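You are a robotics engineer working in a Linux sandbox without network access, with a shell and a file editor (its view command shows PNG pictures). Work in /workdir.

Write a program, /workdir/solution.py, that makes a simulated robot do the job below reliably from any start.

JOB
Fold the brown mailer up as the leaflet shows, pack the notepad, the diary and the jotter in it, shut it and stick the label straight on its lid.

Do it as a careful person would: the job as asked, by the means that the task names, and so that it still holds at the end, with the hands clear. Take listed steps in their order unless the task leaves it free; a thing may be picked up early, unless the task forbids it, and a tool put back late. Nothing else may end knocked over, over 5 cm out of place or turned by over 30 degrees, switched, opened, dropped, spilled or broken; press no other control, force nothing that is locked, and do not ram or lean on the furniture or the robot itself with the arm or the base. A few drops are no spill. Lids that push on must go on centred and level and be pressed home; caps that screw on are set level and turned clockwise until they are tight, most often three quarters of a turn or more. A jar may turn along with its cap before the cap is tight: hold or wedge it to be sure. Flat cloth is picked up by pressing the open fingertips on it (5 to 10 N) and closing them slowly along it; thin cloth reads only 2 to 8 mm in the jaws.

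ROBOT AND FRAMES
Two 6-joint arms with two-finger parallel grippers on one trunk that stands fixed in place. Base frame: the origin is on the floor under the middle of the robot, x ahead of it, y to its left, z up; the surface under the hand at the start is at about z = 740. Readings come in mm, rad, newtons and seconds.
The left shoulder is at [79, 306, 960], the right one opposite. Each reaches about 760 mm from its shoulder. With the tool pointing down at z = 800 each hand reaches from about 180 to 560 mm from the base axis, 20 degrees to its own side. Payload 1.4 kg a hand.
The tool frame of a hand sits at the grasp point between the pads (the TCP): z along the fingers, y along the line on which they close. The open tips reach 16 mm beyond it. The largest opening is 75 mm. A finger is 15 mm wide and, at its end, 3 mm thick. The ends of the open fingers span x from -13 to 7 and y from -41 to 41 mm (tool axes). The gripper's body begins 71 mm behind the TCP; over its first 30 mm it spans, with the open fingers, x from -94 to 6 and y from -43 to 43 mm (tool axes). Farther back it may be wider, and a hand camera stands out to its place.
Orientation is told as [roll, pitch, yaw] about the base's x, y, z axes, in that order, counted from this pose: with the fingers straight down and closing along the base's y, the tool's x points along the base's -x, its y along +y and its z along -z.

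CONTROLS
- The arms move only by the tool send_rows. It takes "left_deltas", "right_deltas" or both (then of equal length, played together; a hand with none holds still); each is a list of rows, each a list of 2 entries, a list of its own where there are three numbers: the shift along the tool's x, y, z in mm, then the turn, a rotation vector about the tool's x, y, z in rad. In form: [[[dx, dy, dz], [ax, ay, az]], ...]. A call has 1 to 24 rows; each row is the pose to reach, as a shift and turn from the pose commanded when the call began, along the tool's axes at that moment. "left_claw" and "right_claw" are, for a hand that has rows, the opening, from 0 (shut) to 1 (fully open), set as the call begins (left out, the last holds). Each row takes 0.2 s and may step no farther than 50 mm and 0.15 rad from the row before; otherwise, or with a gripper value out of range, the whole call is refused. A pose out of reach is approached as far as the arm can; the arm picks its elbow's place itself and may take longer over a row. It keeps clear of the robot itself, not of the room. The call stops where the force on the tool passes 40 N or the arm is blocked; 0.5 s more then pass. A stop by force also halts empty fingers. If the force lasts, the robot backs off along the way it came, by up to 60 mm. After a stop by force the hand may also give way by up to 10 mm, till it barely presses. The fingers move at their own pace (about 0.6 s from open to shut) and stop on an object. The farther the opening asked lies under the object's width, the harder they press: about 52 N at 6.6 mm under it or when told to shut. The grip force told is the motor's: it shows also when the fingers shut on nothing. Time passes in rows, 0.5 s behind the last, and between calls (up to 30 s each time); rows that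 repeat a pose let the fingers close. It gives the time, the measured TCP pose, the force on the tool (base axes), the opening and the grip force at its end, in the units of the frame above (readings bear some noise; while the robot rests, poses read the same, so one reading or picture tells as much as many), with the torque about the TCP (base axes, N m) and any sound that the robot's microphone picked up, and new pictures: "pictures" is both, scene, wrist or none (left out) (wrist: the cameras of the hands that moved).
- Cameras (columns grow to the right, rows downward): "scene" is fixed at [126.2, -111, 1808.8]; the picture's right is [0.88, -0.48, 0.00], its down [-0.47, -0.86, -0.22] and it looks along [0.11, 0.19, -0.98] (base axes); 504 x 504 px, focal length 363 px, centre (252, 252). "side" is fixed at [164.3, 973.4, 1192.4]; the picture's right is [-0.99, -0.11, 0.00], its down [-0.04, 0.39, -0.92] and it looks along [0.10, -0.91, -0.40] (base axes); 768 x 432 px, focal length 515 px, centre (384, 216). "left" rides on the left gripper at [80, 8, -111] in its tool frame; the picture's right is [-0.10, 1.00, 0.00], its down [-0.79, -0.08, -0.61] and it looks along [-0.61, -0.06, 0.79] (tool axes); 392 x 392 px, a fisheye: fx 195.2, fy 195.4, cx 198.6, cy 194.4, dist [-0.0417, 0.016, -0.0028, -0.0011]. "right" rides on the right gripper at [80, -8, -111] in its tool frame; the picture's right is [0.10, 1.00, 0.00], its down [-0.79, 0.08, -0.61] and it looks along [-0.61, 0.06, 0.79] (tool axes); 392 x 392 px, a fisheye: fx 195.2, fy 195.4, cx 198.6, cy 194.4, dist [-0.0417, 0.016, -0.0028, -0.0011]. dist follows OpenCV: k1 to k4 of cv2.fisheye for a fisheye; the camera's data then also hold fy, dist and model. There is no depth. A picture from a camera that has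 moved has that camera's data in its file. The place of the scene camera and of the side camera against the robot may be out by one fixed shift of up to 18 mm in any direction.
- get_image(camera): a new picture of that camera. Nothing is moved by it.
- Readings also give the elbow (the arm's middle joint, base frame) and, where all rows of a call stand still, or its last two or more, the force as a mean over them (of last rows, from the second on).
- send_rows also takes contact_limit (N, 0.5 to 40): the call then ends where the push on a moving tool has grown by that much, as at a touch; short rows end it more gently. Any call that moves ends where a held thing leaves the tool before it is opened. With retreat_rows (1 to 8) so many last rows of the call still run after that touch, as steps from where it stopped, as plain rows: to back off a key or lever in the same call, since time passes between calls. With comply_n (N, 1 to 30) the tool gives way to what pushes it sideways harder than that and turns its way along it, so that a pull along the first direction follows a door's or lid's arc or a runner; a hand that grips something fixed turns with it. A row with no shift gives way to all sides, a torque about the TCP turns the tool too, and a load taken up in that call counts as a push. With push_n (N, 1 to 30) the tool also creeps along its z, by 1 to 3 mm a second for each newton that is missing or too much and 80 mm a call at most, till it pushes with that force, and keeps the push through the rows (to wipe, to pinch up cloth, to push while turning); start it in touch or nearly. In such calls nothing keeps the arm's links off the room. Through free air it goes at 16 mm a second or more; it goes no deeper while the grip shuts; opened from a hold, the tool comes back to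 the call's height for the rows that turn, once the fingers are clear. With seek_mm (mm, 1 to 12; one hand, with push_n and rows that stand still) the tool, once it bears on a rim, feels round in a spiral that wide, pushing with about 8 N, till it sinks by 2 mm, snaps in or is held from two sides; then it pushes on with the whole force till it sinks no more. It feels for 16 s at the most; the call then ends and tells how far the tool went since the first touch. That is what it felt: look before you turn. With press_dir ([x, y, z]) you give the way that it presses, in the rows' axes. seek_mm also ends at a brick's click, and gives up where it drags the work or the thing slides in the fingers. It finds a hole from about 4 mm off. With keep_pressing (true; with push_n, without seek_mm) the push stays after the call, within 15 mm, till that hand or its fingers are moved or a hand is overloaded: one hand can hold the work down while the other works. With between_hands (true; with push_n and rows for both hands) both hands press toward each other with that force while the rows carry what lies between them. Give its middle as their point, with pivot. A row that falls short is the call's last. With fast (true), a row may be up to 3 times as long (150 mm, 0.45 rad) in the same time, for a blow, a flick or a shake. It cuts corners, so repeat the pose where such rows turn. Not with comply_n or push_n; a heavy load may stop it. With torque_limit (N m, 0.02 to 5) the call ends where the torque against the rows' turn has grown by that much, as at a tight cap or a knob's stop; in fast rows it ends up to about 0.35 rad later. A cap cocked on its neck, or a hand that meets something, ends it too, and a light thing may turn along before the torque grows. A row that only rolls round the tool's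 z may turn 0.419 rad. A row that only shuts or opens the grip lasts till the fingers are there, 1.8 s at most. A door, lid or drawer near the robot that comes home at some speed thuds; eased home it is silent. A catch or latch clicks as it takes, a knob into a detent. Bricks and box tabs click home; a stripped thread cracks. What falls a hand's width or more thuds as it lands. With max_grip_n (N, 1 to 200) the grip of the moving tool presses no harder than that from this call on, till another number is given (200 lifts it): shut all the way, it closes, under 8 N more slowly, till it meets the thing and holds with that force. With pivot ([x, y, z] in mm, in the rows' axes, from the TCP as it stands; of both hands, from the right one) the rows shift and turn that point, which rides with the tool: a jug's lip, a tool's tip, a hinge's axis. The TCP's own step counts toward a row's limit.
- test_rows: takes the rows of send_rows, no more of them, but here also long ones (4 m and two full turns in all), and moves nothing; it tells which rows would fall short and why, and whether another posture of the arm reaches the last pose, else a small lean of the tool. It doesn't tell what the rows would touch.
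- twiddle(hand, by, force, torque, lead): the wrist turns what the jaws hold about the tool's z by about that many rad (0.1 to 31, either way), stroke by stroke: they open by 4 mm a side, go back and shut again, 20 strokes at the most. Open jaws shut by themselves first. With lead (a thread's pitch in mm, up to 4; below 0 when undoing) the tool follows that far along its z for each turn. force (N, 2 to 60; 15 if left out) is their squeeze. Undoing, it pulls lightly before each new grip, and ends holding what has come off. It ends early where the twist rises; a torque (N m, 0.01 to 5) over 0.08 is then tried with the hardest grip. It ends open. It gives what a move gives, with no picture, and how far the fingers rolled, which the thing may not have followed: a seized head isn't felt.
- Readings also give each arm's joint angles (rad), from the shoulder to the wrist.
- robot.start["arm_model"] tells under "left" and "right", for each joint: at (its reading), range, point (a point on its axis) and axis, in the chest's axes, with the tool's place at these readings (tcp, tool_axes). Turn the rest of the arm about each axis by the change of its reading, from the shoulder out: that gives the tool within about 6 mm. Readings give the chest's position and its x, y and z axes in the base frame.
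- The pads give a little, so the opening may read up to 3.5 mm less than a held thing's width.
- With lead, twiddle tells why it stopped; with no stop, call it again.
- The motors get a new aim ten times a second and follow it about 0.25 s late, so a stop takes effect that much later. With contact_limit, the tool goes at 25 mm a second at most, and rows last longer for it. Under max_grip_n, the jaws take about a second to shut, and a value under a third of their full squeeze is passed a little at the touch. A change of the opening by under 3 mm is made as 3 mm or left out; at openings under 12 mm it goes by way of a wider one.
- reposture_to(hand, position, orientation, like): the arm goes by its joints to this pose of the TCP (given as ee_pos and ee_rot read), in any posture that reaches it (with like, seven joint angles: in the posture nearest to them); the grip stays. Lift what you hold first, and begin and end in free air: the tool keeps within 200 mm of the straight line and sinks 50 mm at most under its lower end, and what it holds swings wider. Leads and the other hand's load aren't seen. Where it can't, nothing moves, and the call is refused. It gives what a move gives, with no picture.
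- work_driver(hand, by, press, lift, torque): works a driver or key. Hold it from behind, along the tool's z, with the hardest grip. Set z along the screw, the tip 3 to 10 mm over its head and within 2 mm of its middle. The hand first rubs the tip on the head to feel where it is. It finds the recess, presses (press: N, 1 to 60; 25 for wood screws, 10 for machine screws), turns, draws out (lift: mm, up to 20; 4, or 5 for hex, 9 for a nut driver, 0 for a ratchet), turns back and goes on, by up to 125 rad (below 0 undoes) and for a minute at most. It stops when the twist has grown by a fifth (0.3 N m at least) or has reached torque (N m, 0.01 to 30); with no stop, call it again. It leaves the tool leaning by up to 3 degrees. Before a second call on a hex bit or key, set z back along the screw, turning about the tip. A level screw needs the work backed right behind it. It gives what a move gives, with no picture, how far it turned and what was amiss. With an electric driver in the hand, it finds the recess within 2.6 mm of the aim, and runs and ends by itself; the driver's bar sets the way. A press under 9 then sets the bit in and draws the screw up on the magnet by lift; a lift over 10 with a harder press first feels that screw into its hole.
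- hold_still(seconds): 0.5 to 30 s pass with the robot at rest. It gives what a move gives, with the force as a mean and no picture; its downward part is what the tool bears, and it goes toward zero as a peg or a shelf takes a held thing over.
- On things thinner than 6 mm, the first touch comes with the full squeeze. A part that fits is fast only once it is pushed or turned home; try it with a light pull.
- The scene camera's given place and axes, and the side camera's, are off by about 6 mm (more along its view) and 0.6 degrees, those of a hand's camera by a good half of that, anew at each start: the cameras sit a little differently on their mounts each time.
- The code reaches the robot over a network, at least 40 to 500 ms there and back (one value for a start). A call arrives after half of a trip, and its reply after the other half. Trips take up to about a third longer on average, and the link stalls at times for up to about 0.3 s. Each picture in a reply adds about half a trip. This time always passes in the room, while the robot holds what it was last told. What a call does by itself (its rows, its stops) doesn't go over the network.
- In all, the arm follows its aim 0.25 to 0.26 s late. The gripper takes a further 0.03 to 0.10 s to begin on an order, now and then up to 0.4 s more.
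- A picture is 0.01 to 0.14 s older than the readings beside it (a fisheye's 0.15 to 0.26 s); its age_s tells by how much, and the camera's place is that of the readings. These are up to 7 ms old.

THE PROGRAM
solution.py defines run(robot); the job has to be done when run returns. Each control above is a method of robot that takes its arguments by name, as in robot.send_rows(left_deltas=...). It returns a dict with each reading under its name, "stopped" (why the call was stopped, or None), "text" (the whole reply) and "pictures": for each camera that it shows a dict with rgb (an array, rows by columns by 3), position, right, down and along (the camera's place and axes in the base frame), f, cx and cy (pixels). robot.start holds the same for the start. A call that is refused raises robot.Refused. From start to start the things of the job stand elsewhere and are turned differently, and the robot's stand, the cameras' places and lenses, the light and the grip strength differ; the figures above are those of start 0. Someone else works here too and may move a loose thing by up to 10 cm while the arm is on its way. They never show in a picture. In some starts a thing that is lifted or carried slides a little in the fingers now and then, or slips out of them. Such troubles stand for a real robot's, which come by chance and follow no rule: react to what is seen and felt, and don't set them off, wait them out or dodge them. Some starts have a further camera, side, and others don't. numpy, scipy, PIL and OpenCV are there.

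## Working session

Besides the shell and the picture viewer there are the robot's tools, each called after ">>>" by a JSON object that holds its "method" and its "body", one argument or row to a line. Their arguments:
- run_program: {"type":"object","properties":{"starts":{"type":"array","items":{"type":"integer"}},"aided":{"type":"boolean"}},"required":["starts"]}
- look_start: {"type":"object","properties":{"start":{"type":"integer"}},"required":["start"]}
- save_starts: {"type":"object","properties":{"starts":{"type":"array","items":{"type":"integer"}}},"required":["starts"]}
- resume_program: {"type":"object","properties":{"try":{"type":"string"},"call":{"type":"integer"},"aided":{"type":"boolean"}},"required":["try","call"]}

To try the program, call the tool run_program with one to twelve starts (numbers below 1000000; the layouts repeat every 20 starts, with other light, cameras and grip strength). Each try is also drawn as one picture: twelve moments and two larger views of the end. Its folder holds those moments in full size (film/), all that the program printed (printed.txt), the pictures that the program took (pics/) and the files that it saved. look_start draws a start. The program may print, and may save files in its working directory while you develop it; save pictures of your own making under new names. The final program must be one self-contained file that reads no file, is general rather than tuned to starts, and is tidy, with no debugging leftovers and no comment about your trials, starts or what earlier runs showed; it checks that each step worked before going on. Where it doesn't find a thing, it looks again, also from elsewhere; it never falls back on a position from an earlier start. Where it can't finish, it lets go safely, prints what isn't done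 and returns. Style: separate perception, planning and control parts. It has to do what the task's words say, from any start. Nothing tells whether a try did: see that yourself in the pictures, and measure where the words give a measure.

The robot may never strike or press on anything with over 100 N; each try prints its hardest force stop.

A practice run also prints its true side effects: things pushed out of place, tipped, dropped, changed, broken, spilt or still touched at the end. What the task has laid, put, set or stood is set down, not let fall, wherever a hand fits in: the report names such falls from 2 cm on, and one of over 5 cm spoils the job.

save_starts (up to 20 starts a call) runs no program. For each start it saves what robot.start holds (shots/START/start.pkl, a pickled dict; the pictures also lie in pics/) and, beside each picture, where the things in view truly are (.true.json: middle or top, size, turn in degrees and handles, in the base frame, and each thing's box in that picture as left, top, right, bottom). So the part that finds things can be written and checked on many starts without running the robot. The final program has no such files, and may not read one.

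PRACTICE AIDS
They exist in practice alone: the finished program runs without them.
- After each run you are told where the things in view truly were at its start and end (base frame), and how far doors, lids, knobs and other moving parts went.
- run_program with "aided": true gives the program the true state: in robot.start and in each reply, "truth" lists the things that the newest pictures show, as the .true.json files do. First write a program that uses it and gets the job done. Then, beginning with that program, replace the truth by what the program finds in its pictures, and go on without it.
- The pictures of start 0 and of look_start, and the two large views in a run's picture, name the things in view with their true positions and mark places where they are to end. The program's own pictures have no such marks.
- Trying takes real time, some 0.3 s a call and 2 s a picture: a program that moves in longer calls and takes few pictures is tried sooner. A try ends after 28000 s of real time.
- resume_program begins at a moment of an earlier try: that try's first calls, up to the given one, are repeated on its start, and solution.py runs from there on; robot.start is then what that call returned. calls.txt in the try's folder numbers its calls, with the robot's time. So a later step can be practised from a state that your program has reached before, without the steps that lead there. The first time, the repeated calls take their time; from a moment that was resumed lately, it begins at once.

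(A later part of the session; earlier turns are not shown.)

```bash
cd /workdir; cat src/e_control.py; cat harness.py
```

```text
# =============================================================================
# Control
# =============================================================================

class Failed(Exception):
    """A step did not work."""


class Blocked(Failed):
    """A move was stopped or fell short."""


class Arm:
    """One arm's state: what was read last, what is aimed at and what was commanded for it."""

    def __init__(self, start, hand):
        self.hand = hand
        self.model = ArmModel(start, hand)
        self.q = self.model.at.copy()
        self.read(start)
        self.restart()

    def read(self, reply):
        h = self.hand
        R = Rotation.from_euler("xyz", reply[f"{h}_ee_rot"]).as_matrix() @ TOOL_DOWN
        self.reading = Pose(reply[f"{h}_ee_pos"], R)
        self.q = self.model.solve(self.reading, np.array(reply[f"{h}_joint angles"])[JOINTS])[0]
        self.width = reply[f"{h}_width"]
        self.force = np.array(reply[f"{h}_ft_force"], float)

    def restart(self):
        """Take the arm's present place as its aim and its command."""
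        self.command = self.reading
        self.aim_q, self.slack = self.q.copy(), np.zeros(6)
        self.aim = Aim(self.tip(), self.pose.R)

    @property
    def pose(self):
        return self.model.true(self.q)

    def tip(self, point=TIP):
        return self.pose(point)

    def commands(self, aims):
        """For each aim: the joints it needs, the lead against their friction, and the pose to command."""
        q, slack, out = self.aim_q, self.slack, []
        for aim in aims:
            new, miss = self.model.solve(aim.pose, q, self.model.true, margin=0.02)
            if miss > 3:
                raise Blocked(f"the {self.hand} hand cannot reach {aim.place.round()}")
            slack = np.clip(slack + (new - q) / np.radians(0.2), -1, 1)
            q = new
            joints = q + FRICTION * slack + self.model.give(q, aim)
            out.append((aim, q, slack, self.model.told(np.clip(joints, self.model.low, self.model.high))))
        return out


class Rig:
    """Both arms, moved by true poses and forces."""

    ROW_TIME, ROW_SHIFT, ROW_TURN, ROWS = 0.2, 48.0, 0.145, 24

    def __init__(self, robot):
        self.robot = robot
        self.arms = {hand: Arm(robot.start, hand) for hand in HANDS}
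        self.cameras = set(robot.start["pictures"])
        self.gains = {name: white_balance(data["rgb"]) for name, data in robot.start["pictures"].items()}
        self.heard = ""

    def __getitem__(self, hand):
        return self.arms[hand]

    def picture(self, camera):
        return Picture(camera, self.robot.get_image(camera=camera)["pictures"][camera], self.gains[camera])

    def move(self, paths, speed=200.0, claws=None, rest=0, **options):
        """Run the hands together through their lists of aims; claws are openings in mm."""
        paths = {h: p if isinstance(p, list) else [p] for h, p in paths.items()}
        rows = self._rows(paths, speed)
        plan = {h: self[h].commands(aims + aims[-1:] * rest) for h, aims in rows.items()}
        self._send(plan, claws or {}, options)

    def grip(self, hand, opening, rows=3, **options):
        arm = self[hand]
        self._send({hand: [(arm.aim, arm.aim_q, arm.slack, arm.command)] * rows}, {hand: opening}, options)

    def settle(self, hands, tolerance=1.0, tries=3):
        """Work off what friction has left between hands in free air and their aims."""
        for attempt in range(tries):
            plan = {}
            for arm in (self[h] for h in hands):
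                if np.linalg.norm(arm.tip(arm.aim.point) - arm.aim.place) < tolerance:
                    continue
                left = arm.aim_q - arm.q
                ahead = arm.model.solve(arm.command, arm.q)[0] - arm.q
                lead = np.where(np.sign(ahead) == np.sign(left), np.abs(ahead), 0.9 * FRICTION)
                lead = np.clip(lead, 0.7 * FRICTION, 2.0 * FRICTION) * np.sign(left)
                lead = np.where(np.abs(left) > np.radians(0.07), lead, 0.0)
                plan[arm.hand] = [(arm.aim, arm.aim_q, np.clip(lead / FRICTION, -1, 1),
                                   arm.model.told(arm.aim_q + lead))] * 2
            if not plan:
                return
            self._send(plan, {}, {})

    def _rows(self, paths, speed):
        rows = {h: [] for h in paths}
        now = {h: self[h].aim for h in paths}
        for leg in range(max(map(len, paths.values()))):
            goals = {h: path[min(leg, len(path) - 1)] for h, path in paths.items()}
            count = 1
            for h, goal in goals.items():
                shift, turn = Pose(now[h].pose(goal.point), now[h].R).gap(Pose(goal.place, goal.R))
                count = max(count, shift / min(speed * self.ROW_TIME, 40.0), turn / 0.12,
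                            np.linalg.norm(goal.force - now[h].force) / 3.0)
            count = int(np.ceil(count))
            for h, goal in goals.items():
                rows[h] += [now[h].toward(goal, (i + 1) / count) for i in range(count)]
            now = goals
        return rows

    def _split_long_rows(self, plan):
        last = {h: self[h].command for h in plan}
        out = {h: [] for h in plan}
        for row in zip(*plan.values()):
            row = dict(zip(plan, row))
            gaps = np.array([last[h].gap(row[h][3]) for h in plan])
            count = max(1, int(np.ceil((gaps / (self.ROW_SHIFT, self.ROW_TURN)).max())))
            for h in plan:
                out[h] += [row[h][:3] + (last[h].toward(row[h][3], (i + 1) / count),) for i in range(count)]
                last[h] = row[h][3]
        return out

    def _send(self, plan, claws, options):
        plan = self._split_long_rows(plan)
        self.heard = ""
        for first in range(0, len(next(iter(plan.values()))), self.ROWS):
            call = dict(options)
            for h, rows in plan.items():
                steps = [self[h].command.inv() @ row[3] for row in rows[first:first + self.ROWS]]
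                call[f"{h}_deltas"] = [[s.p.tolist(), rotvec(s.R).tolist()] for s in steps]
                if h in claws:
                    call[f"{h}_claw"] = float(np.clip(claws[h] / FULL_OPENING, 0, 1))
            reply = self.robot.send_rows(**call)
            self.heard += reply["text"]
            for arm in self.arms.values():
                arm.read(reply)
            if reply["stopped"] or "out of reach" in reply["text"]:
                for h in plan:
                    self[h].restart()
                raise Blocked(reply["stopped"] or re.search(r".*out of reach.*", reply["text"]).group())
            for h, rows in plan.items():
                arm = self[h]
                arm.aim, arm.aim_q, arm.slack, arm.command = rows[first:first + self.ROWS][-1]
import sys,pickle,glob,cv2,os,time,numpy as np
import lib
from lib import *
class Rec:
    """dev wrapper: counts calls, logs, keeps pictures with truth"""
    def __init__(s,robot,n=0,verbose=True):
        s.rb=robot; s.start=robot.start; s.Refused=robot.Refused; s.n=n; s.T={}; s.job=None; s.verbose=verbose; s.tag=''
    def _do(s,name,kw):
        if s.job is not None and name!='get_image':
            os.makedirs('ck',exist_ok=True); s.job.rig.robot=None; pickle.dump((s.n,s.job),open(f'ck/{s.n}.pkl','wb')); s.job.rig.robot=s
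        r=getattr(s.rb,name)(**kw); s.n+=1; s.last=r
        for c,p in (r.get('pictures') or {}).items():
            cv2.imwrite(f'pics/p{s.n:03d}{s.tag}_{c}.png',p['rgb'][...,::-1])
            pickle.dump(dict(pic=p,truth=r.get('truth'),box=getattr(s.job,'box',None),folds=dict(getattr(s.job,'folds',{}))),open(f'pics/p{s.n:03d}_{c}.pkl','wb'))
        if r.get('pictures'):
            for t in r.get('truth') or []: s.T[t['name']]=dict(t,n=s.n)
        if name=='send_rows':
            ex=[l for l in r['text'].split('\n') if l and not l.startswith(('time_s','left_','right_','chest','stops so far')) and 'allow a turn' not in l]
            if ex: print(f'   [{s.n}]',' | '.join(ex)[:260])
        return r
    def __getattr__(s,name): return lambda **kw:s._do(name,kw)
def setup(robot,resume=None,at=None,fresh=()):
    sys.stdout=open('log.txt','w',buffering=1); np.set_printoptions(precision=1,suppress=True,linewidth=200)
    if resume:
        f=f'ck/{resume[1]}' if isinstance(resume[1],int) else f'ck_{resume[1]}'
        n,job=pickle.load(open(glob.glob(f'/workdir/runs/{resume[0]}*/{f}.pkl')[0],'rb')); rec=Rec(robot,at or n); job.rig.robot=rec
        for h in fresh: job.rig[h].read(robot.start); job.rig[h].restart()
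        off=np.linalg.norm(np.array(robot.start['left_ee_pos'])-job.rig['left'].reading.p) if 'left_ee_pos' in robot.start else -1
        print('resumed at',n,'off',round(off,1))
    else:
        rec=Rec(robot); job=Job(rec)
    rec.job=job; LAST.append(job)
    return job,rec
def guard(f):
    import traceback
    def run(robot):
        try: f(robot)
        except Exception as e:
            tb=traceback.extract_tb(e.__traceback__); print('EXC',type(e).__name__,str(e)[:200],[(t.name,t.lineno) for t in tb][1:])
            if LAST:
                try: show(LAST[0],'at exc'); snap(LAST[0],'exc',('side','left','right'))
                except Exception as e2: print(e2)
    return run
LAST=[]
def ck(job,name):
    rec=job.rig.robot; job.rig.robot=None; pickle.dump((rec.n,job),open(f'ck_{name}.pkl','wb')); job.rig.robot=rec; print('CK',name,rec.n)
def show(job,tag='',hands=HANDS):
    o=[]
    for h in hands:
        a=job.rig[h]; B=job.box.inv(); t=B(a.tip(a.aim.point))
        o.append(f"{h[0]} {t} e{t-B(a.aim.place)} r{np.degrees(a.pose.gap(a.aim.pose)[1]):.0f} F{job.box.R.T@a.force} w{a.width:.0f}")
    print(f' [{job.rig.robot.n}] {tag}',' | '.join(o))
SH={'front wall':'front','back wall':'back','lid':'lid'}
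for h in HANDS:
    for a,b in (('front ear','front ear'),('back ear','back ear'),('outer wall','outer'),('wall top','top'),('inner wall','inner'),('lid wing','wing')): SH[f'{h} {a}']=f'{h} {b}'
def tfolds(truth): return {SH.get(t['name'][13:],'tuck' if 'now' in t else None):t['now'] for t in truth or [] if 'now' in t}
def brief(f): return ' '.join(f"{n if ' ' not in n else n[0].upper()+''.join(w[0] for w in n.split()[1:])}={a:.0f}" for n,a in sorted(f.items()) if abs(a)>.6)
def snap(job,tag,cams=('side',)):
    rec=job.rig.robot; rec.tag='_'+tag; T=[]
    for c in cams: T+=rec.get_image(camera=c).get('truth') or []
    rec.tag=''; m=[t for t in T if t['name']=='brown mailer']
    print(f'  TRUE[{rec.n}] {tag}',(m[-1]['centre'],m[-1]['yaw']+90,m[-1]['tilt']) if m else '',brief(tfolds(T)))
    if m: rec.box=on_table(*m[-1]['centre'][:2],m[-1]['yaw']+90)
    return tfolds(T)
CEN={'back':(88,0),'front':(-87.7,0),'lid':(174.2,0),'tuck':(257,0),'floor':(0,0)}
for h,s in SIDE.items():
    for n,c in (('back ear',(86.7,131)),('front ear',(-86.7,131)),('inner',(0,201.5)),('wing',(175.6,118.5)),('outer',(0,137.4)),('top',(0,169.8))): CEN[f'{h} {n}']=(c[0],s*c[1])
def tstate(T,box,folds):
    """true pose and folds from a truth list; unseen folds are fitted, starting from the given ones"""
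    seen=tfolds(T); miss=[n for n in CREASES if n not in seen]; obs={}
    for t in T:
        if 'now' in t: obs[SH.get(t['name'][13:],'tuck')]=t
        if t['name']=='brown mailer': obs['floor']=t
    def st(x): return Pose(box.p+x[:3],rot(x[3:6]*.01)@box.R),dict(seen,**{n:folds.get(n,0)+a for n,a in zip(miss,x[6:])})
    def res(x):
        B,f=st(x); P=panel_poses(f); r=[x[6:]*.01]
        for n,t in obs.items():
            r.append((B@P[n])((*CEN[n],1.5))-t['centre']-vec(0,0,.5))
            if n!='floor': r.append(50*((B@P[n]).R@vec(*PANELS[n][2],0)-t['axis']))
        return np.concatenate(r)
    return st(least_squares(res,np.zeros(6+len(miss))).x)
def see(job,tag,cams=('side','scene'),use=True):
    rec=job.rig.robot; rec.tag='_'+tag; T=[]
    for c in cams: T+=rec.get_image(camera=c).get('truth') or []
    rec.tag=''; O=getattr(job,'offset',Pose()); B,f=tstate(T,O.inv()@job.box,job.folds); B=O@B; seen=tfolds(T)
    e=Rotation.from_matrix(B.R).as_euler('ZXY',degrees=True)[[0,2,1]]
    print(f'  TRUE[{rec.n}] {tag}',B.p-(0,0,740),'ypr',e,brief(seen),('| ~'+brief({n:a for n,a in f.items() if n not in seen})) if len(seen)<16 else '')
    job.folds=f; rec.B=B
    if use: job.box=on_table(*B.p[:2],B.yaw) if np.abs(e[1:]).max()<4 else job.box
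    return B,f
NOTE=dict(cams=('side',),on=True,loc=('side','scene','left','right'))
def _note(job,tag):
    if NOTE['on']: show(job,tag); keep=dict(job.folds); job.folds=getattr(job,'tf',keep); job.tf=see(job,tag,[c if c in job.rig.cameras else 'scene' for c in NOTE['cams']],False)[1]; job.folds=keep
Job.note=_note
def _locate(job,*a,**k):
    job.folds=getattr(job,'tf',job.folds); B,f=see(job,'loc',[c for c in NOTE['loc'] if c in job.rig.cameras],False); job.tf=dict(f); v=B.R[:,1]; yaw=np.degrees(np.arctan2(-v[0],v[1]))
    u=rz(-yaw)@B.R[:,0]; job.tilt=np.degrees(np.arctan2(-u[2],u[0]))
    job.box=on_table(*(B((59,0,1.5))[:2]-rz(yaw)[:2,0]*(59+1.5*np.sin(np.radians(job.tilt)))),yaw)
    if abs(job.tilt)>4: print('     box',job.box.p[:2],round(yaw,1),'tilt',round(job.tilt,1))
Job.locate=_locate
def tab(f,h):
    a=np.radians(np.cumsum([f.get(f'{h} {n}',0) for n in ('outer','top','inner')])); l=vec(58.1,6.9,59.0)
    return f"{h[0]}tab v{108.2+l@np.cos(a):.1f} z{1.5+l@np.sin(a):.1f} "+str([round(f.get(f'{h} {n}',0),1) for n in ('outer','top','inner')])

def align(job):
    """map truth into the model's frame, from the flat blank"""
    T=[]
    for c in job.rig.cameras-set(HANDS): T+=job.rig.robot.get_image(camera=c).get('truth') or []
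    B,_=tstate(T,job.box,{}); job.offset=job.box@on_table(*B.p[:2],B.yaw).inv()
    print('offset',job.offset(B.p)-B.p,round(job.offset.yaw,2))
AIMS=[]
_send=Rig._send
def send(rig,plan,claws,options):
    import inspect
    st=[f.function for f in inspect.stack()[1:]]; st=[n for n in st if n not in('move','grip','run','<module>')]
    job=rig.robot.job
    for h,rows in plan.items():
        for r in rows: AIMS.append((st,h,job.box,r[0],claws.get(h,rig[h].width),rig.robot.n))
    pickle.dump(AIMS,open('aims.pkl','wb'))
    return _send(rig,plan,claws,options)
Rig._send=send
```

```bash
cd /workdir; cat src/g_job.py
```

```text
# =============================================================================
# The job
# =============================================================================

OUTER_PAD = TIP + (0, FULL_OPENING / 2, 0)


class Job:
    def __init__(self, robot):
        self.rig = Rig(robot)
        self.calibration = None
        self.box = None
        self.folds = {}

    def aim(self, hand, place, turn=(0, 0, 0), force=(0, 0, 0), point=TIP, torque=(0, 0, 0), frame=None):
        """An aim in the mailer's frame, told for the left hand and mirrored for the right.

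        turn: the yaw, then how far the fingers swing forward and inward.
        """
        s = SIDE[hand]
        mirror = vec(1, s, 1)
        frame = frame or self.box
        return Aim(frame(mirror * place), frame.R @ hand_axes(s * turn[0], turn[1], -s * turn[2]),
                   self.box.R @ (mirror * force), mirror * point, self.box.R @ (s * mirror * torque))

    def here(self, hand):
        arm = self.rig[hand]
        return self.box.inv()(arm.tip(arm.aim.point)) * (1, SIDE[hand], 1)

    def survey(self):
        rig = self.rig
        self.box = on_table(340, 0, 0)
        rig.move({h: self.aim(h, (-20, 340, 200)) for h in HANDS})
        blank = find_blank([rig.picture(c) for c in ("scene", "left", "right")])
        self.calibration = Calibration({h: rig[h].model for h in HANDS}, blank)
        for camera in rig.cameras - set(HANDS):
            self.calibration.add(rig.picture(camera))
        self.box = on_table(340, 0.6 * blank.p[1], 0)
        for view in (((0, 150, 130), (0, 0, 0)), ((-20, 130, 110), (-70, 0, 35)), ((70, 130, 110), (-25, 25, 20)),
                     ((10, 130, 100), (30, 0, 40)), ((-30, 190, 110), (-50, -10, 5)), ((30, 100, 100), (0, 10, 15))):
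            rig.move({h: self.aim(h, *view) for h in HANDS}, rest=1, claws=dict.fromkeys(HANDS, 0))
            for hand in HANDS:
                self.calibration.add(rig.picture(hand))
        self.box = self.calibration.mailer
        for view in (((20, 110, 25), (-45, 15, 25)), ((0, 90, 20), (0, 0, 10))):
            rig.move({h: self.aim(h, *view) for h in HANDS}, rest=1)
            for hand in HANDS:
                self.calibration.add(rig.picture(hand))
        self.box = self.calibration.mailer

    def touch(self, spots):
        """Set fingertips down gently; spots maps a hand to (place, turn, point)."""
        for rise, speed in ((9, 100), (-3, 15)):
            self.rig.move({h: self.aim(h, vec(*place) + (0, 0, rise), turn, point=point)
                           for h, (place, turn, point) in spots.items()}, speed=speed, rest=int(rise < 0))

    def press(self, hands, newtons):
        rig = self.rig
        rig.move({h: Aim(rig[h].tip(rig[h].aim.point), rig[h].aim.R, (0, 0, -newtons), rig[h].aim.point)
                  for h in hands})

    def lift_off(self, hands, rise=30):
        aims = {h: self.rig[h].aim for h in hands}
        self.rig.move({h: [a.shifted(0, (0, 0, 0)), a.shifted((0, 0, rise), (0, 0, 0))] for h, a in aims.items()})

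    def drag(self, goal):
        rig = self.rig
        self.touch({h: ((0, 90, CARD), (0, 0, 10), TIP) for h in HANDS})
        self.press(HANDS, 6)
        paths = {}
        for h in HANDS:
            aim = rig[h].aim
            local = self.box.inv()(aim.place)
            places = [self.box.toward(goal, s)(local) for s in np.linspace(0, 1, 6)]
            paths[h] = [Aim(b, aim.R, aim.force + 2.0 * unit(b - a)) for a, b in zip(places, places[1:])]
        rig.move(paths, speed=60, rest=1)
        self.lift_off(HANDS, 60)
        self.box = goal

    def relocate(self, cameras):
        pictures = [self.rig.picture(c) for c in cameras]
        poses = [self.calibration.camera(p) for p in pictures]
        box = self.box
        state = lambda x: (poses, box @ Pose((x[0], x[1], 0), rz(x[2])), self.folds)
        x, _, matched, drawn = fit_edges(pictures, state, (15, 15, 6), [24, 16, 10, 6, 3, 2, 2])
        self.box = state(x)[1]
        return matched, drawn

    def hold(self, hand, place, turn, newtons=24):
        self.touch({hand: (place, turn, TIP)})
        self.press([hand], newtons)

    def braced(self, hand, aims, share=0.8, pull=0.0):
        """The working hand's aims, and the other hand's, which holds the blank against them."""
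        holder = self.rig[OTHER[hand]].aim
        return {hand: aims,
                OTHER[hand]: [holder.shifted(0, (*(-share * a.force - pull * self.box.R[:, 0])[:2], holder.force[2]))
                              for a in aims]}

    def pry(self, hand, edge, out, radius, turn, point, preload, resist, angle):
        """Lift a flap off the table by the friction of one fingertip pushed against its edge."""
        rig, edge, out, up = self.rig, vec(*edge), vec(*out), vec(0, 0, 1)
        self.touch({hand: (edge + 6 * out, turn, point)})
        start = self.here(hand)
        start += out * ((edge - start) @ out - 2)
        rig.move(self.braced(hand, [self.aim(hand, start, turn, -f * out - 3.5 * up, point) for f in (5, 5, preload)]),
                 speed=10, rest=1)
        crease = self.here(hand) - radius * out
        aims = []
        for rise in np.r_[0, 0, np.cumsum(np.minimum(np.linspace(0.8, 5, 40), 3.0))]:
            a = min(rise / radius, np.radians(angle))
            radial, tangent = np.cos(a) * out + np.sin(a) * up, np.cos(a) * up - np.sin(a) * out
            aims.append(self.aim(hand, crease + radius * radial, turn,
                                 -preload * radial + resist * min(rise / 6, 1) * tangent, point))
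            if a >= np.radians(angle):
                break
        rig.move(self.braced(hand, aims))
        slipped = (self.here(hand) - crease) @ radial < radius - 8
        rig.move(self.braced(hand, [aims[-1].shifted(0, (0, 0, 0)),
                                    self.aim(hand, crease + (radius + 18) * radial, turn, point=point)]), speed=100)
        return not slipped

    def tipped(self, tilt):
        """The mailer's pose when its floor is raised by tilt about the back crease."""
        return self.box @ Pose((59, 0, 0), ry(tilt)) @ Pose((-59, 0, 0))

    def wall(self, name, angle=None, tilt=0.0):
        """The frame in which the front or back wall, at this crease angle, stands upright."""
        angle = self.folds[name] if angle is None else angle
        return self.tipped(tilt) @ panel_poses({name: angle})[name] @ panel_poses({name: 90})[name].inv()

    def on_lid(self, hand, angle, radius, v, turn, moment=0.0, inward=0.0, gap=1.5, point=TIP):
        """A fingertip on the lid's outer face while the back wall stands at this angle."""
        radial, tangent = ry(-angle)[:, 0], ry(-angle)[:, 2]
        return self.aim(hand, vec(59, v, CARD / 2) + radius * radial - gap * tangent, turn,
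                        moment / radius * tangent - inward * radial, point)

    def raise_back_wall(self, hand):
        rig, holder = self.rig, OTHER[hand]
        flat, held = (0, 0, 60), (-90, 25, 25)
        rig.move({hand: self.aim(hand, (185, 165, 40), flat, point=OUTER_PAD),
                  holder: self.aim(holder, (-42, 0, 50), held)}, claws={hand: FULL_OPENING, holder: 0})
        self.hold(holder, (-42, 0, CARD), held, 22)
        rig.move({hand: [self.aim(hand, place, flat, point=OUTER_PAD) for place in ((185, 160, 6), (185, 135, 5))]},
                 speed=50)
        rig.move(self.braced(hand, [self.aim(hand, (185, v, 5), flat, force, OUTER_PAD) for v, force in (
            (115, (0, -2, 1)), (98, (0, -2.5, 1.5)), (82, (0, -2.5, 1.5)))]), speed=30, rest=1)
        sweep = []
        for angle, radius, moment, v in ((8, 125, 250, 82), (15, 123, 400, 82), (30, 120, 420, 82), (45, 118, 420, 82),
                                         (60, 116, 420, 82), (75, 116, 420, 82), (90, 116, 400, 82), (107, 116, 380, 82),
                                         (90, 120, 200, 82), (70, 124, 50, 82), (50, 128, 0, 82), (42, 128, 0, 175)):
            sweep.append(self.on_lid(hand, angle, radius, v, flat, moment, point=OUTER_PAD))
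            sweep[-1].R = sweep[-1].R @ rz(SIDE[hand] * min(angle, 90))
        rig.move(self.braced(hand, sweep), speed=100, rest=1)

    def tip_back(self, hand):
        rig, turn = self.rig, (-90, 25, 35)
        self.lift_off([OTHER[hand]], 60)
        rig.move({hand: [self.aim(hand, (60, 200, 160), (-45, 10, 45)), self.aim(hand, (0, 170, 175), turn),
                         self.aim(hand, (10, 60, 175), turn)],
                  OTHER[hand]: self.aim(OTHER[hand], (-50, 260, 170), (-90, 20, 15))})
        rig.move({hand: [self.on_lid(hand, angle, 175, 60, turn, gap=-4) for angle in (85, 68, 50, 35, 22)]},
                 speed=120, rest=1)

    def raise_front_wall(self, hand, goal):
        rig, other, turn, grip = self.rig, OTHER[hand], (-90, 0, 20), (-59, 60, 34)
        self.locate()
        tilt = self.tilt
        rig.move({hand: self.aim(hand, (-59, 70, 85), turn, frame=self.wall("front", 0, tilt))}, claws={hand: 45})
        rig.move({hand: self.aim(hand, grip, turn, frame=self.wall("front", 0, tilt))}, speed=80, rest=1)
        rig.grip(hand, 0, 8, max_grip_n=30)
        self.note("pinched")
        aim = rig[other].aim
        rig.move({other: [aim.shifted(self.box.R @ (0, 60 * SIDE[other], 40)),
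                          self.aim(other, (60, 250, 150), (-60, 10, 40))]})
        steps = [(tilt * (1 - share), 100 * share) for share in (0.2, 0.5, 0.8, 1.0)]
        rig.move({hand: [self.aim(hand, grip, turn, (0, 0, -7), frame=self.wall("front", angle, rise))
                         for rise, angle in steps]}, speed=80, rest=1)
        self.note("folded")
        self.locate()
        start, aims = self.box, []
        grip = self.here(hand)
        for share in (0, 0.5, 1):
            self.box = start.toward(goal, share)
            aims.append(self.aim(hand, (-59, grip[1], grip[2] + 2), turn))
        rig.move({hand: aims + [self.aim(hand, (-59, grip[1], grip[2]), turn, (0, 0, -3))]}, speed=80, rest=1)
        self.locate()

    def on_front_wall(self, hand, angle, force=(0, 0, 0), rise=0.0, tilt=0.0, at=(36, 34)):
        return self.aim(hand, (-59, at[0], at[1] + rise), (-90, 0, 42), force, frame=self.wall("front", angle, tilt))

    def overfold_front_wall(self, hand):
        """Press the front wall nearly flat, so that it springs back to upright."""
        rig, holder, held, turn = self.rig, OTHER[hand], (-90, 0, 42), (0, 0, 25)

        def on(angle, moment=0.0, gap=2.0):
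            radial, tangent = ry(angle)[:, 0] * -1, ry(angle)[:, 2]
            return self.aim(hand, vec(-59, 20, CARD / 2) + 47 * radial - gap * tangent, turn,
                            moment / 47 * (tangent - 0.3 * radial))

        rig.move({holder: [self.aim(holder, (-10, 80, 90), held), self.aim(holder, (25, 55, 50), held)],
                  hand: [self.aim(hand, (-90, 130, 150), turn), self.aim(hand, (-120, 40, 100), turn)]},
                 claws=dict.fromkeys(HANDS, 0))
        self.hold(holder, (25, 55, CARD), held, 22)
        rig.move({hand: self.aim(hand, (-120, 20, 42), turn)})
        rig.move(self.braced(hand, [on(*step) for step in (
            (60, 0, 20), (75, 200, 14), (90, 400, 12), (110, 450, 9), (130, 500, 5), (145, 750), (157, 1050),
            (164, 1300))]), speed=80, rest=2)
        self.note("flat")
        rig.move(self.braced(hand, [on(*step) for step in ((160, 600), (145, 400, 3), (125, 250, 5), (105, 80, 10),
                                                           (90, 0, 25), (90, 0, 45))]), speed=80)
        self.note("front")

    def astride_lid(self, hand, angle, radius, v, opening, force=(0, 0, 0)):
        """The fork about the lid's side edge, its rear finger at the lid's outer face."""
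        aim = self.on_lid(hand, angle, radius, v, (0, 0, 62), point=TIP + (0, opening / 2, 0))
        aim.R = aim.R @ rz(SIDE[hand] * min(angle, 90))
        aim.force = self.box.R @ force
        return aim

    def take_lid(self, hand):
        """Pinch the lid from the side and hold the back wall upright by it."""
        rig, start = self.rig, self.folds["back"] - 9
        rig.move({hand: [self.aim(hand, (60, 200, 170), (-30, 0, 50)), self.astride_lid(hand, start, 122, 175, 56)]},
                 claws={hand: 56})
        rig.move({hand: self.astride_lid(hand, start, 120, 80, 56)}, speed=100)
        self.note("astride")
        rig.move(self.braced(hand, [self.astride_lid(hand, angle, 108, 80, 56, push * ry(-angle)[:, 2])
                                    for angle, push in ((start + 12, 0.5), (75, 2), (90, 3))]), speed=100)
        rig.move({hand: [self.astride_lid(hand, 90, 108, 80, opening, (-3, 0, 0)) for opening in (28, 3)]},
                 claws={hand: 0}, rest=5, max_grip_n=50)
        self.note("pinched")
        rig.move({hand: self.astride_lid(hand, 90, 108, 80, 3, (-5, 0, -23))}, rest=1)
        self.note("pressed")

    def take_front_wall(self, hand):
        rig, angle = self.rig, self.folds["front"]
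        rig.move({hand: [self.aim(hand, (-40, 130, 130), (-45, 10, 35)), self.on_front_wall(hand, angle, rise=50)]},
                 claws={hand: 30})
        rig.move({hand: self.on_front_wall(hand, angle)}, speed=80, rest=1)
        rig.grip(hand, 0, 7, max_grip_n=45)
        rig.move({hand: [self.on_front_wall(hand, angle, (0, 0, -8)), self.on_front_wall(hand, 90, (0, 0, -8))]}, rest=1)

    def on_ear(self, hand, name, angle, push=0.0):
        """A fingertip on the outer face of the ear of the front or back wall."""
        s, t = (1 if name == "back" else -1), np.radians(angle)
        radial, tangent = vec(-s * np.sin(t), np.cos(t), 0), vec(-s * np.cos(t), -np.sin(t), 0)
        lean = self.box.inv() @ self.wall(name, self.folds[name] - np.interp(angle, (90, 170), (0, 7 + 7 * s)) / 2)
        if name == "back":
            turn = (0, np.interp(angle, (0, 95, 120), (10, 20, 22)), np.interp(angle, (20, 70, 160), (45, 38, 15)))
            gap = np.interp(angle, (0, 90, 150), (6, 2, 6))
        else:
            turn = (50, np.interp(angle, (-40, 0), (0, 5)), np.interp(angle, (-40, 95), (10, 25)))
            gap = 5
        return self.aim(hand, lean(vec(59 * s, 105, 32) + 39 * radial - gap * tangent), turn, push * lean.R @ tangent)

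    def by(self, hand, aim, d, force=None):
        """An aim shifted along the mailer's axes, told for the left hand and mirrored for the right."""
        return aim.shifted(self.box.R @ (vec(1, SIDE[hand], 1) * d), force)

    def fold_ear(self, hand, name):
        rig, start = self.rig, min(self.folds.get(f"{hand} {name} ear", 0.0), 0.0)
        if name == "back":
            first = self.aim(hand, (75 + 58 * np.cos(np.radians(self.folds["back"])), 142, 20), (0, 12, 45))
            approach = ((0, 45, 110), (0, 42, 40))
        else:
            first, approach = self.on_ear(hand, name, start - 22), ((0, 0, 70),)
        sweep = [self.on_ear(hand, name, angle, np.interp(angle - start, (0, 30, 100, 170), (0, 1.0, 1.6, 2.2)))
                 for angle in np.linspace(start, 176 if name == 'back' else 160, 9)]
        rig.move({hand: [self.by(hand, first, d) for d in approach]}, claws={hand: 0})
        rig.move({hand: [first] + sweep}, speed=100, rest=1)
        self.note("ear")
        back = [self.on_ear(hand, name, angle) for angle in (145, 125, 105, 85, 65)]
        rig.move({hand: back + [self.by(hand, back[-1], (0, 30, 70))]}, speed=100)

    def nudge_front_wall(self, hand):
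        turn = (40, 5, 20)
        self.rig.move({hand: [self.aim(hand, (-85, 90, 110), turn), self.aim(hand, (-85, 60, 45), turn)]}, claws={hand: 0})
        self.rig.move({hand: [self.aim(hand, (-70, 60, 45), turn), self.aim(hand, (-67, 60, 45), turn, (3, 0, 0))]},
                      speed=50, rest=1)
        self.rig.move({hand: [self.aim(hand, (-85, 60, 45), turn), self.aim(hand, (-85, 90, 110), turn)]})

    def carry(self, hand, goal):
        rig, start, aim, aims = self.rig, self.box, self.rig[hand].aim, []
        held = start.inv() @ Pose(rig[hand].tip(), aim.R)
        for share in (0, 0.5, 1):
            pose = start.toward(goal, share) @ held
            aims.append(Aim(pose.p + (0, 0, 3), pose.R))
        rig.move({hand: aims + [aims[-1].shifted((0, 0, -3), (0, 0, -3))]}, speed=80, rest=1)
        self.box = goal

    def hold_floor(self, hand):
        turn = (0, 30, 20)
        self.rig.move({hand: [self.aim(hand, (-15, 130, 140), turn), self.aim(hand, (-14, 50, 90), turn)]}, claws={hand: 0})
        self.hold(hand, (-14, 50, CARD), turn, 18)

    def on_side(self, hand, angles, radius, u, turn, moment=0.0, drag=0.0, gap=4.5, point=TIP, tilt=0.0):
        """A fingertip on the inner wall's outer face, at the angles of the side's three creases."""
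        place = vec(u, 108.2, CARD / 2)
        for angle, length in zip(np.cumsum(angles), (58.1, 6.9, radius)):
            radial, tangent = rx(angle)[:, 1], rx(angle)[:, 2]
            place = place + length * radial
        force = moment / (radius + (65 if angles[1] < 10 else 7)) * (tangent + drag * radial)
        frame = self.box.inv() @ self.tipped(tilt)
        return self.aim(hand, frame(place - gap * tangent), turn, frame.R @ force, point)

    def raise_side(self, hand):
        """Swing the side flap up once, so that it stays half raised and keeps the ears in."""
        rig, holder, low = self.rig, OTHER[hand], (0, 8, 45)
        at = self.here(holder)[1:]
        rig.move({holder: self.on_front_wall(holder, 90, at=at)})
        rig.move({hand: [self.aim(hand, (-30, 245, 130), low), self.aim(hand, (-30, 245, 48), low)],
                  holder: self.on_front_wall(holder, 90, (0, 0, 1), rise=75, at=at)}, speed=120, rest=1)
        self.note("lifted")
        rig.move({hand: self.aim(hand, (-30, 196, 46), low)}, speed=80)
        sweep = [self.on_side(hand, (angle, 0, 0), 34, u, turn, moment) for angle, u, turn, moment in (
            (30, -28, low, 200), (45, -24, low, 220), (65, -20, (0, 14, 44), 260), (88, -15, (0, 20, 35), 330))]
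        rig.move({hand: sweep[0], holder: self.on_front_wall(holder, 90, rise=-1, at=at)}, speed=80)
        rig.move({hand: sweep[0], holder: self.on_front_wall(holder, 90, (0, 0, -18), at=at)}, rest=1)
        self.note("under")
        rig.move(self.braced(hand, sweep), speed=100, rest=1)
        self.note("raised")
        back = [a.shifted(0, (0, 0, 0)) for a in sweep[:0:-1]]
        rig.move(self.braced(hand, back + [self.aim(hand, (-22, 235, 85), low), self.aim(hand, (-22, 220, 170), low)]))

    def let_go(self, hand, opening=30, back=60):
        """Stop pressing, open the fingers and draw them back along themselves."""
        rig = self.rig
        rig.move({hand: rig[hand].aim.shifted(0, (0, 0, 0))}, rest=1)
        rig.grip(hand, opening)
        rig.move({hand: rig[hand].aim.shifted(-back * rig[hand].aim.R[:, 2])})

    def roll_side(self, hand, start, pull=0.0):
        """Swing the side flap up, roll its inner wall over the ears and click its tabs into the floor."""
        rig, finger, upright = self.rig, TIP - (0, 30, 0), (0, 30, 0)

        def on(angles, radius, turn, *push):
            return self.on_side(hand, angles, radius, -12, turn, *push, point=finger)

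        rig.move(self.braced(hand, [self.on_side(hand, (start, 0, 0), 42, -12, (0, 10, 42), 60),
                                    self.on_side(hand, (62, 0, 0), 30, -12, (0, 20, 42), 180)], 0.6, pull), speed=80)
        rig.move(self.braced(hand, [on((88, 3, 3), 22, (0, 28, 35), 300, 0, 4.5)], 0.6, pull), claws={hand: 60}, rest=1)
        self.note("up")
        rig.move(self.braced(hand, [
            on((90, 25, 12), 22, (0, 30, 25), 220, 0.3, 4), on((90, 50, 14), 22, (0, 30, 15), 240, 0.3, 3),
            on((90, 75, 16), 20, (0, 30, 5), 250, 0.4, 2), on((90, 90, 20), 18, upright, 260, 0.4, 1.5),
            self.aim(hand, (-8, 75, 32), upright, (0, 2, -3), finger),
            self.aim(hand, (-8, 76, 25), upright, (0, 2, -2), finger)], 0.6, pull), speed=50, rest=1)
        self.note("down")
        rig.move({hand: self.aim(hand, (-8, 105, 22), upright)}, claws={hand: 0}, rest=5, max_grip_n=200)
        self.note("squeezed")
        place = self.here(hand)
        rig.move({hand: self.aim(hand, place, upright, (0, 0, -25))}, claws={hand: 0})
        for squeeze in (15, 11):
            rig.grip(hand, 0, 4, max_grip_n=squeeze)
            self.note("slid")
            if "click" in rig.heard:
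                return True
        return False

    def behind_flap(self, hand):
        turn = (0, 10, 42)
        self.rig.move({hand: [self.aim(hand, place, turn) for place in ((-25, 200, 150), (-15, 228, 95), (-12, 218, 64))]},
                      claws={hand: 0})

    def under_flap(self, hand, goal):
        """The other hand tilts the mailer by its finished wall, so that a finger gets under the flat flap."""
        rig, holder, finger, low = self.rig, OTHER[hand], TIP, (0, 10, 45)
        rig.move({holder: rig[holder].aim.shifted(0, (0, 0, 0))}, rest=1)
        rig.grip(holder, 25)
        grip = (-5, 105, 30), (0, 25, 0)
        rig.move({holder: self.aim(holder, *grip)}, rest=1)
        rig.grip(holder, 0, 4, max_grip_n=200)
        grip = self.here(holder), grip[1]
        edge = Pose((0, -110 * SIDE[hand], 0))

        def held(roll, force=(0, 0, 0)):
            return self.aim(holder, *grip, force, frame=self.box @ edge @ Pose(R=rx(SIDE[hand] * roll)) @ edge.inv())

        rig.move({holder: held(0)})
        self.box = goal
        rig.move({holder: [held(0, (0, 0, -2)), held(15, (0, 0, -4))],
                  hand: [self.aim(hand, (-12, 250, 150), low, point=finger),
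                         self.aim(hand, (-12, 245, 50), low, point=finger)]}, claws={hand: 0}, rest=1)
        self.note("tilted")
        rig.move({hand: self.aim(hand, (-12, 198, 46), low, point=finger)}, speed=80)
        rig.move({hand: self.on_side(hand, (30, 0, 0), 34, -12, low, 200, point=finger),
                  holder: held(0, (0, 0, -20))}, speed=60, rest=1)
        self.note("under")

    def at_lid_edge(self, hand, u, v, force=(0, 0, 0), finger=0.0, z=103, tilt=72):
        """The fork from the side at the upright lid, closing along u; finger is the offset of the point aimed."""
        aim = self.aim(hand, (u, v, z), (0, 0, tilt), force, TIP + (0, finger, 0))
        aim.R = aim.R @ rz(SIDE[hand] * 90)
        return aim

    def pinch_lid(self, hand):
        rig = self.rig
        rig.move({hand: [self.aim(hand, (20, 190, 170), (-30, 0, 50)), self.at_lid_edge(hand, 57, 165, z=125, tilt=66)]}, claws={hand: 40})
        rig.move({hand: self.at_lid_edge(hand, 58, 78, z=115, tilt=71)}, speed=120)
        rig.grip(hand, 0, 5, max_grip_n=200)
        rig.move({hand: self.at_lid_edge(hand, 58, 78, (0, 0, -12), z=115, tilt=71)}, rest=1)

    def fold_wing(self, hand):
        """Swing the wing round with one finger, then squeeze it flat on the lid."""
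        rig, finger = self.rig, -32

        def on(angle, push, gap, radius=31):
            t = np.radians(angle)
            radial, tangent = vec(-np.sin(t), np.cos(t), 0), vec(-np.cos(t), -np.sin(t), 0)
            u, v, _ = vec(59, 97.5, 0) + radius * radial - gap * tangent
            return self.at_lid_edge(hand, u, v, push * tangent, finger)

        rig.move({hand: [self.at_lid_edge(hand, u, 168, finger=finger) for u in (40, 80)]}, claws={hand: -2 * finger})
        rig.move({hand: self.at_lid_edge(hand, 80, 126, finger=finger)}, speed=120)
        rig.move(self.braced(hand, [on(*step) for step in (
            (0, 0, 8), (25, 2, 5), (50, 2.5, 4), (75, 3, 3), (100, 3, 2), (125, 3, 2), (140, 3, 2))]), speed=80, rest=1)
        self.note("swept")
        rig.move(self.braced(hand, [self.at_lid_edge(hand, 56, 72)]), claws={hand: 0}, rest=5, max_grip_n=200)
        self.note("squeezed")
        rig.move({hand: self.at_lid_edge(hand, 56, 72, (0, 0, -8))}, rest=1)

    def leave_lid(self, hand, opening=64):
        rig = self.rig
        rig.move({hand: rig[hand].aim.shifted(0, (0, 0, 0))})
        rig.move({hand: [self.at_lid_edge(hand, 42, 78), self.at_lid_edge(hand, 38, 100), self.at_lid_edge(hand, 38, 165, z=130)]},
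                 claws={hand: opening}, speed=120)

    def fold_tuck(self, hand):
        """Swing the tuck flap over with one finger, then squeeze it flat on the lid."""
        rig, finger, turn = self.rig, -32, (-90, 0, 45)

        def at(u, z, force=(0, 0, 0), offset=finger):
            return self.aim(hand, (u, -5, z), turn, force, TIP + (0, offset, 0))

        def on(angle, push, gap, radius=42):
            t = np.radians(angle)
            radial, tangent = vec(-np.sin(t), 0, np.cos(t)), vec(-np.cos(t), 0, -np.sin(t))
            u, _, z = vec(59, 0, 173.5) + radius * radial - gap * tangent
            return at(u, z, push * tangent)

        def held(angle, radius=20):
            hinge = Pose((59, 0, 173.5))
            return self.aim(hand, (59, -5, 173.5 + radius), (-90, 0, 32), frame=self.box @ hinge @ Pose(R=ry(-angle)) @ hinge.inv())

        rig.move({hand: [self.aim(hand, (20, 150, 230), (-90, 10, 50)), self.aim(hand, (50, 40, 245), (-90, 5, 45))]},
                 claws={hand: 45})
        rig.move({hand: held(0)}, speed=100)
        rig.grip(hand, 0, 4, max_grip_n=200)
        rig.move({hand: [held(angle) for angle in (30, 60, 82)]}, rest=1)
        self.note("bent")
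        rig.move({hand: held(45)})
        rig.grip(hand, 30, 2)
        rig.move({hand: [held(45, 70), self.by(hand, on(45, 0, 25, 34), (0, 10, 25))]}, claws={hand: -2 * finger})
        self.note("above")
        rig.move(self.braced(hand, [on(*step) for step in (
            (45, 0, 14, 34), (50, 3, 4, 34), (75, 7, 3, 32), (100, 7.5, 2, 30), (125, 7.5, 2, 30))]), speed=60, rest=1)
        self.note("swept")
        rig.move(self.braced(hand, [at(56, 143, (0, 0, -2), 0)]), claws={hand: 0}, rest=5, max_grip_n=200)
        self.note("squeezed")
        rig.move({hand: [at(40, 150, offset=0), at(36, 170, offset=0), at(38, 215, offset=0)]}, claws={hand: 64}, speed=120)

    def hold_rim(self, hand):
        self.rig.move({hand: [self.aim(hand, (10, 170, 130), (0, 0, 60)), self.aim(hand, (15, 103, 90), (0, 0, 64))]},
                      claws={hand: 0})
        self.hold(hand, (15, 102, 64), (0, 0, 64), 18)

    def shut_lid(self, hand):
        """The fork's rear finger swings the lid down while its front finger steers the tuck flap in."""
        rig, turn = self.rig, (-90, 0, 25)

        def at(u, z, opening, force=(0, 0, 0)):
            return self.aim(hand, (u, 10, z), turn, force, TIP + (0, opening / 2, 0))

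        def on(angle, radius, moment, gap=2.0):
            t = np.radians(angle)
            radial, tangent = vec(-np.sin(t), 0, np.cos(t)), vec(-np.cos(t), 0, -np.sin(t))
            u, _, z = vec(59, 0, 59.5) + radius * radial - gap * tangent
            return at(u, z, FULL_OPENING, moment / radius * tangent)

        rig.move({hand: [self.aim(hand, (40, 150, 230), (-90, 0, 40)), at(72, 200, FULL_OPENING)]}, claws={hand: FULL_OPENING})
        rig.move({hand: on(0, 92, 0, 12)}, speed=120)
        rig.move(self.braced(hand, [on(*step) for step in ((3, 92, 150, 6), (15, 88, 280, 3), (30, 82, 300), (48, 68, 300))]),
                 speed=80, rest=1)
        self.note("half")
        rig.move(self.braced(hand, [at(12, 103, 54, (3, 0, -4))]), claws={hand: 54}, rest=2)
        self.note("steered")
        rig.move(self.braced(hand, [at(13, 93, 54, (4, 0, -6)), at(8, 82, 54, (3, 0, -9)), at(2, 70, 54, (0, 0, -10))]), speed=50, rest=1)
        self.note("in")
        rig.move(self.braced(hand, [at(-5, 70, FULL_OPENING, (-2, 0, -8))]), claws={hand: FULL_OPENING}, rest=1)
        self.note("opened")
        rig.move(self.braced(hand, [at(-8, 61, FULL_OPENING, (-2, 0, -8)), at(-8, 61, FULL_OPENING, (-2, 0, -22))]), speed=50, rest=1)
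        self.note("shut")
        self.lift_off([hand], 90)

    def note(self, tag):
        pass
```

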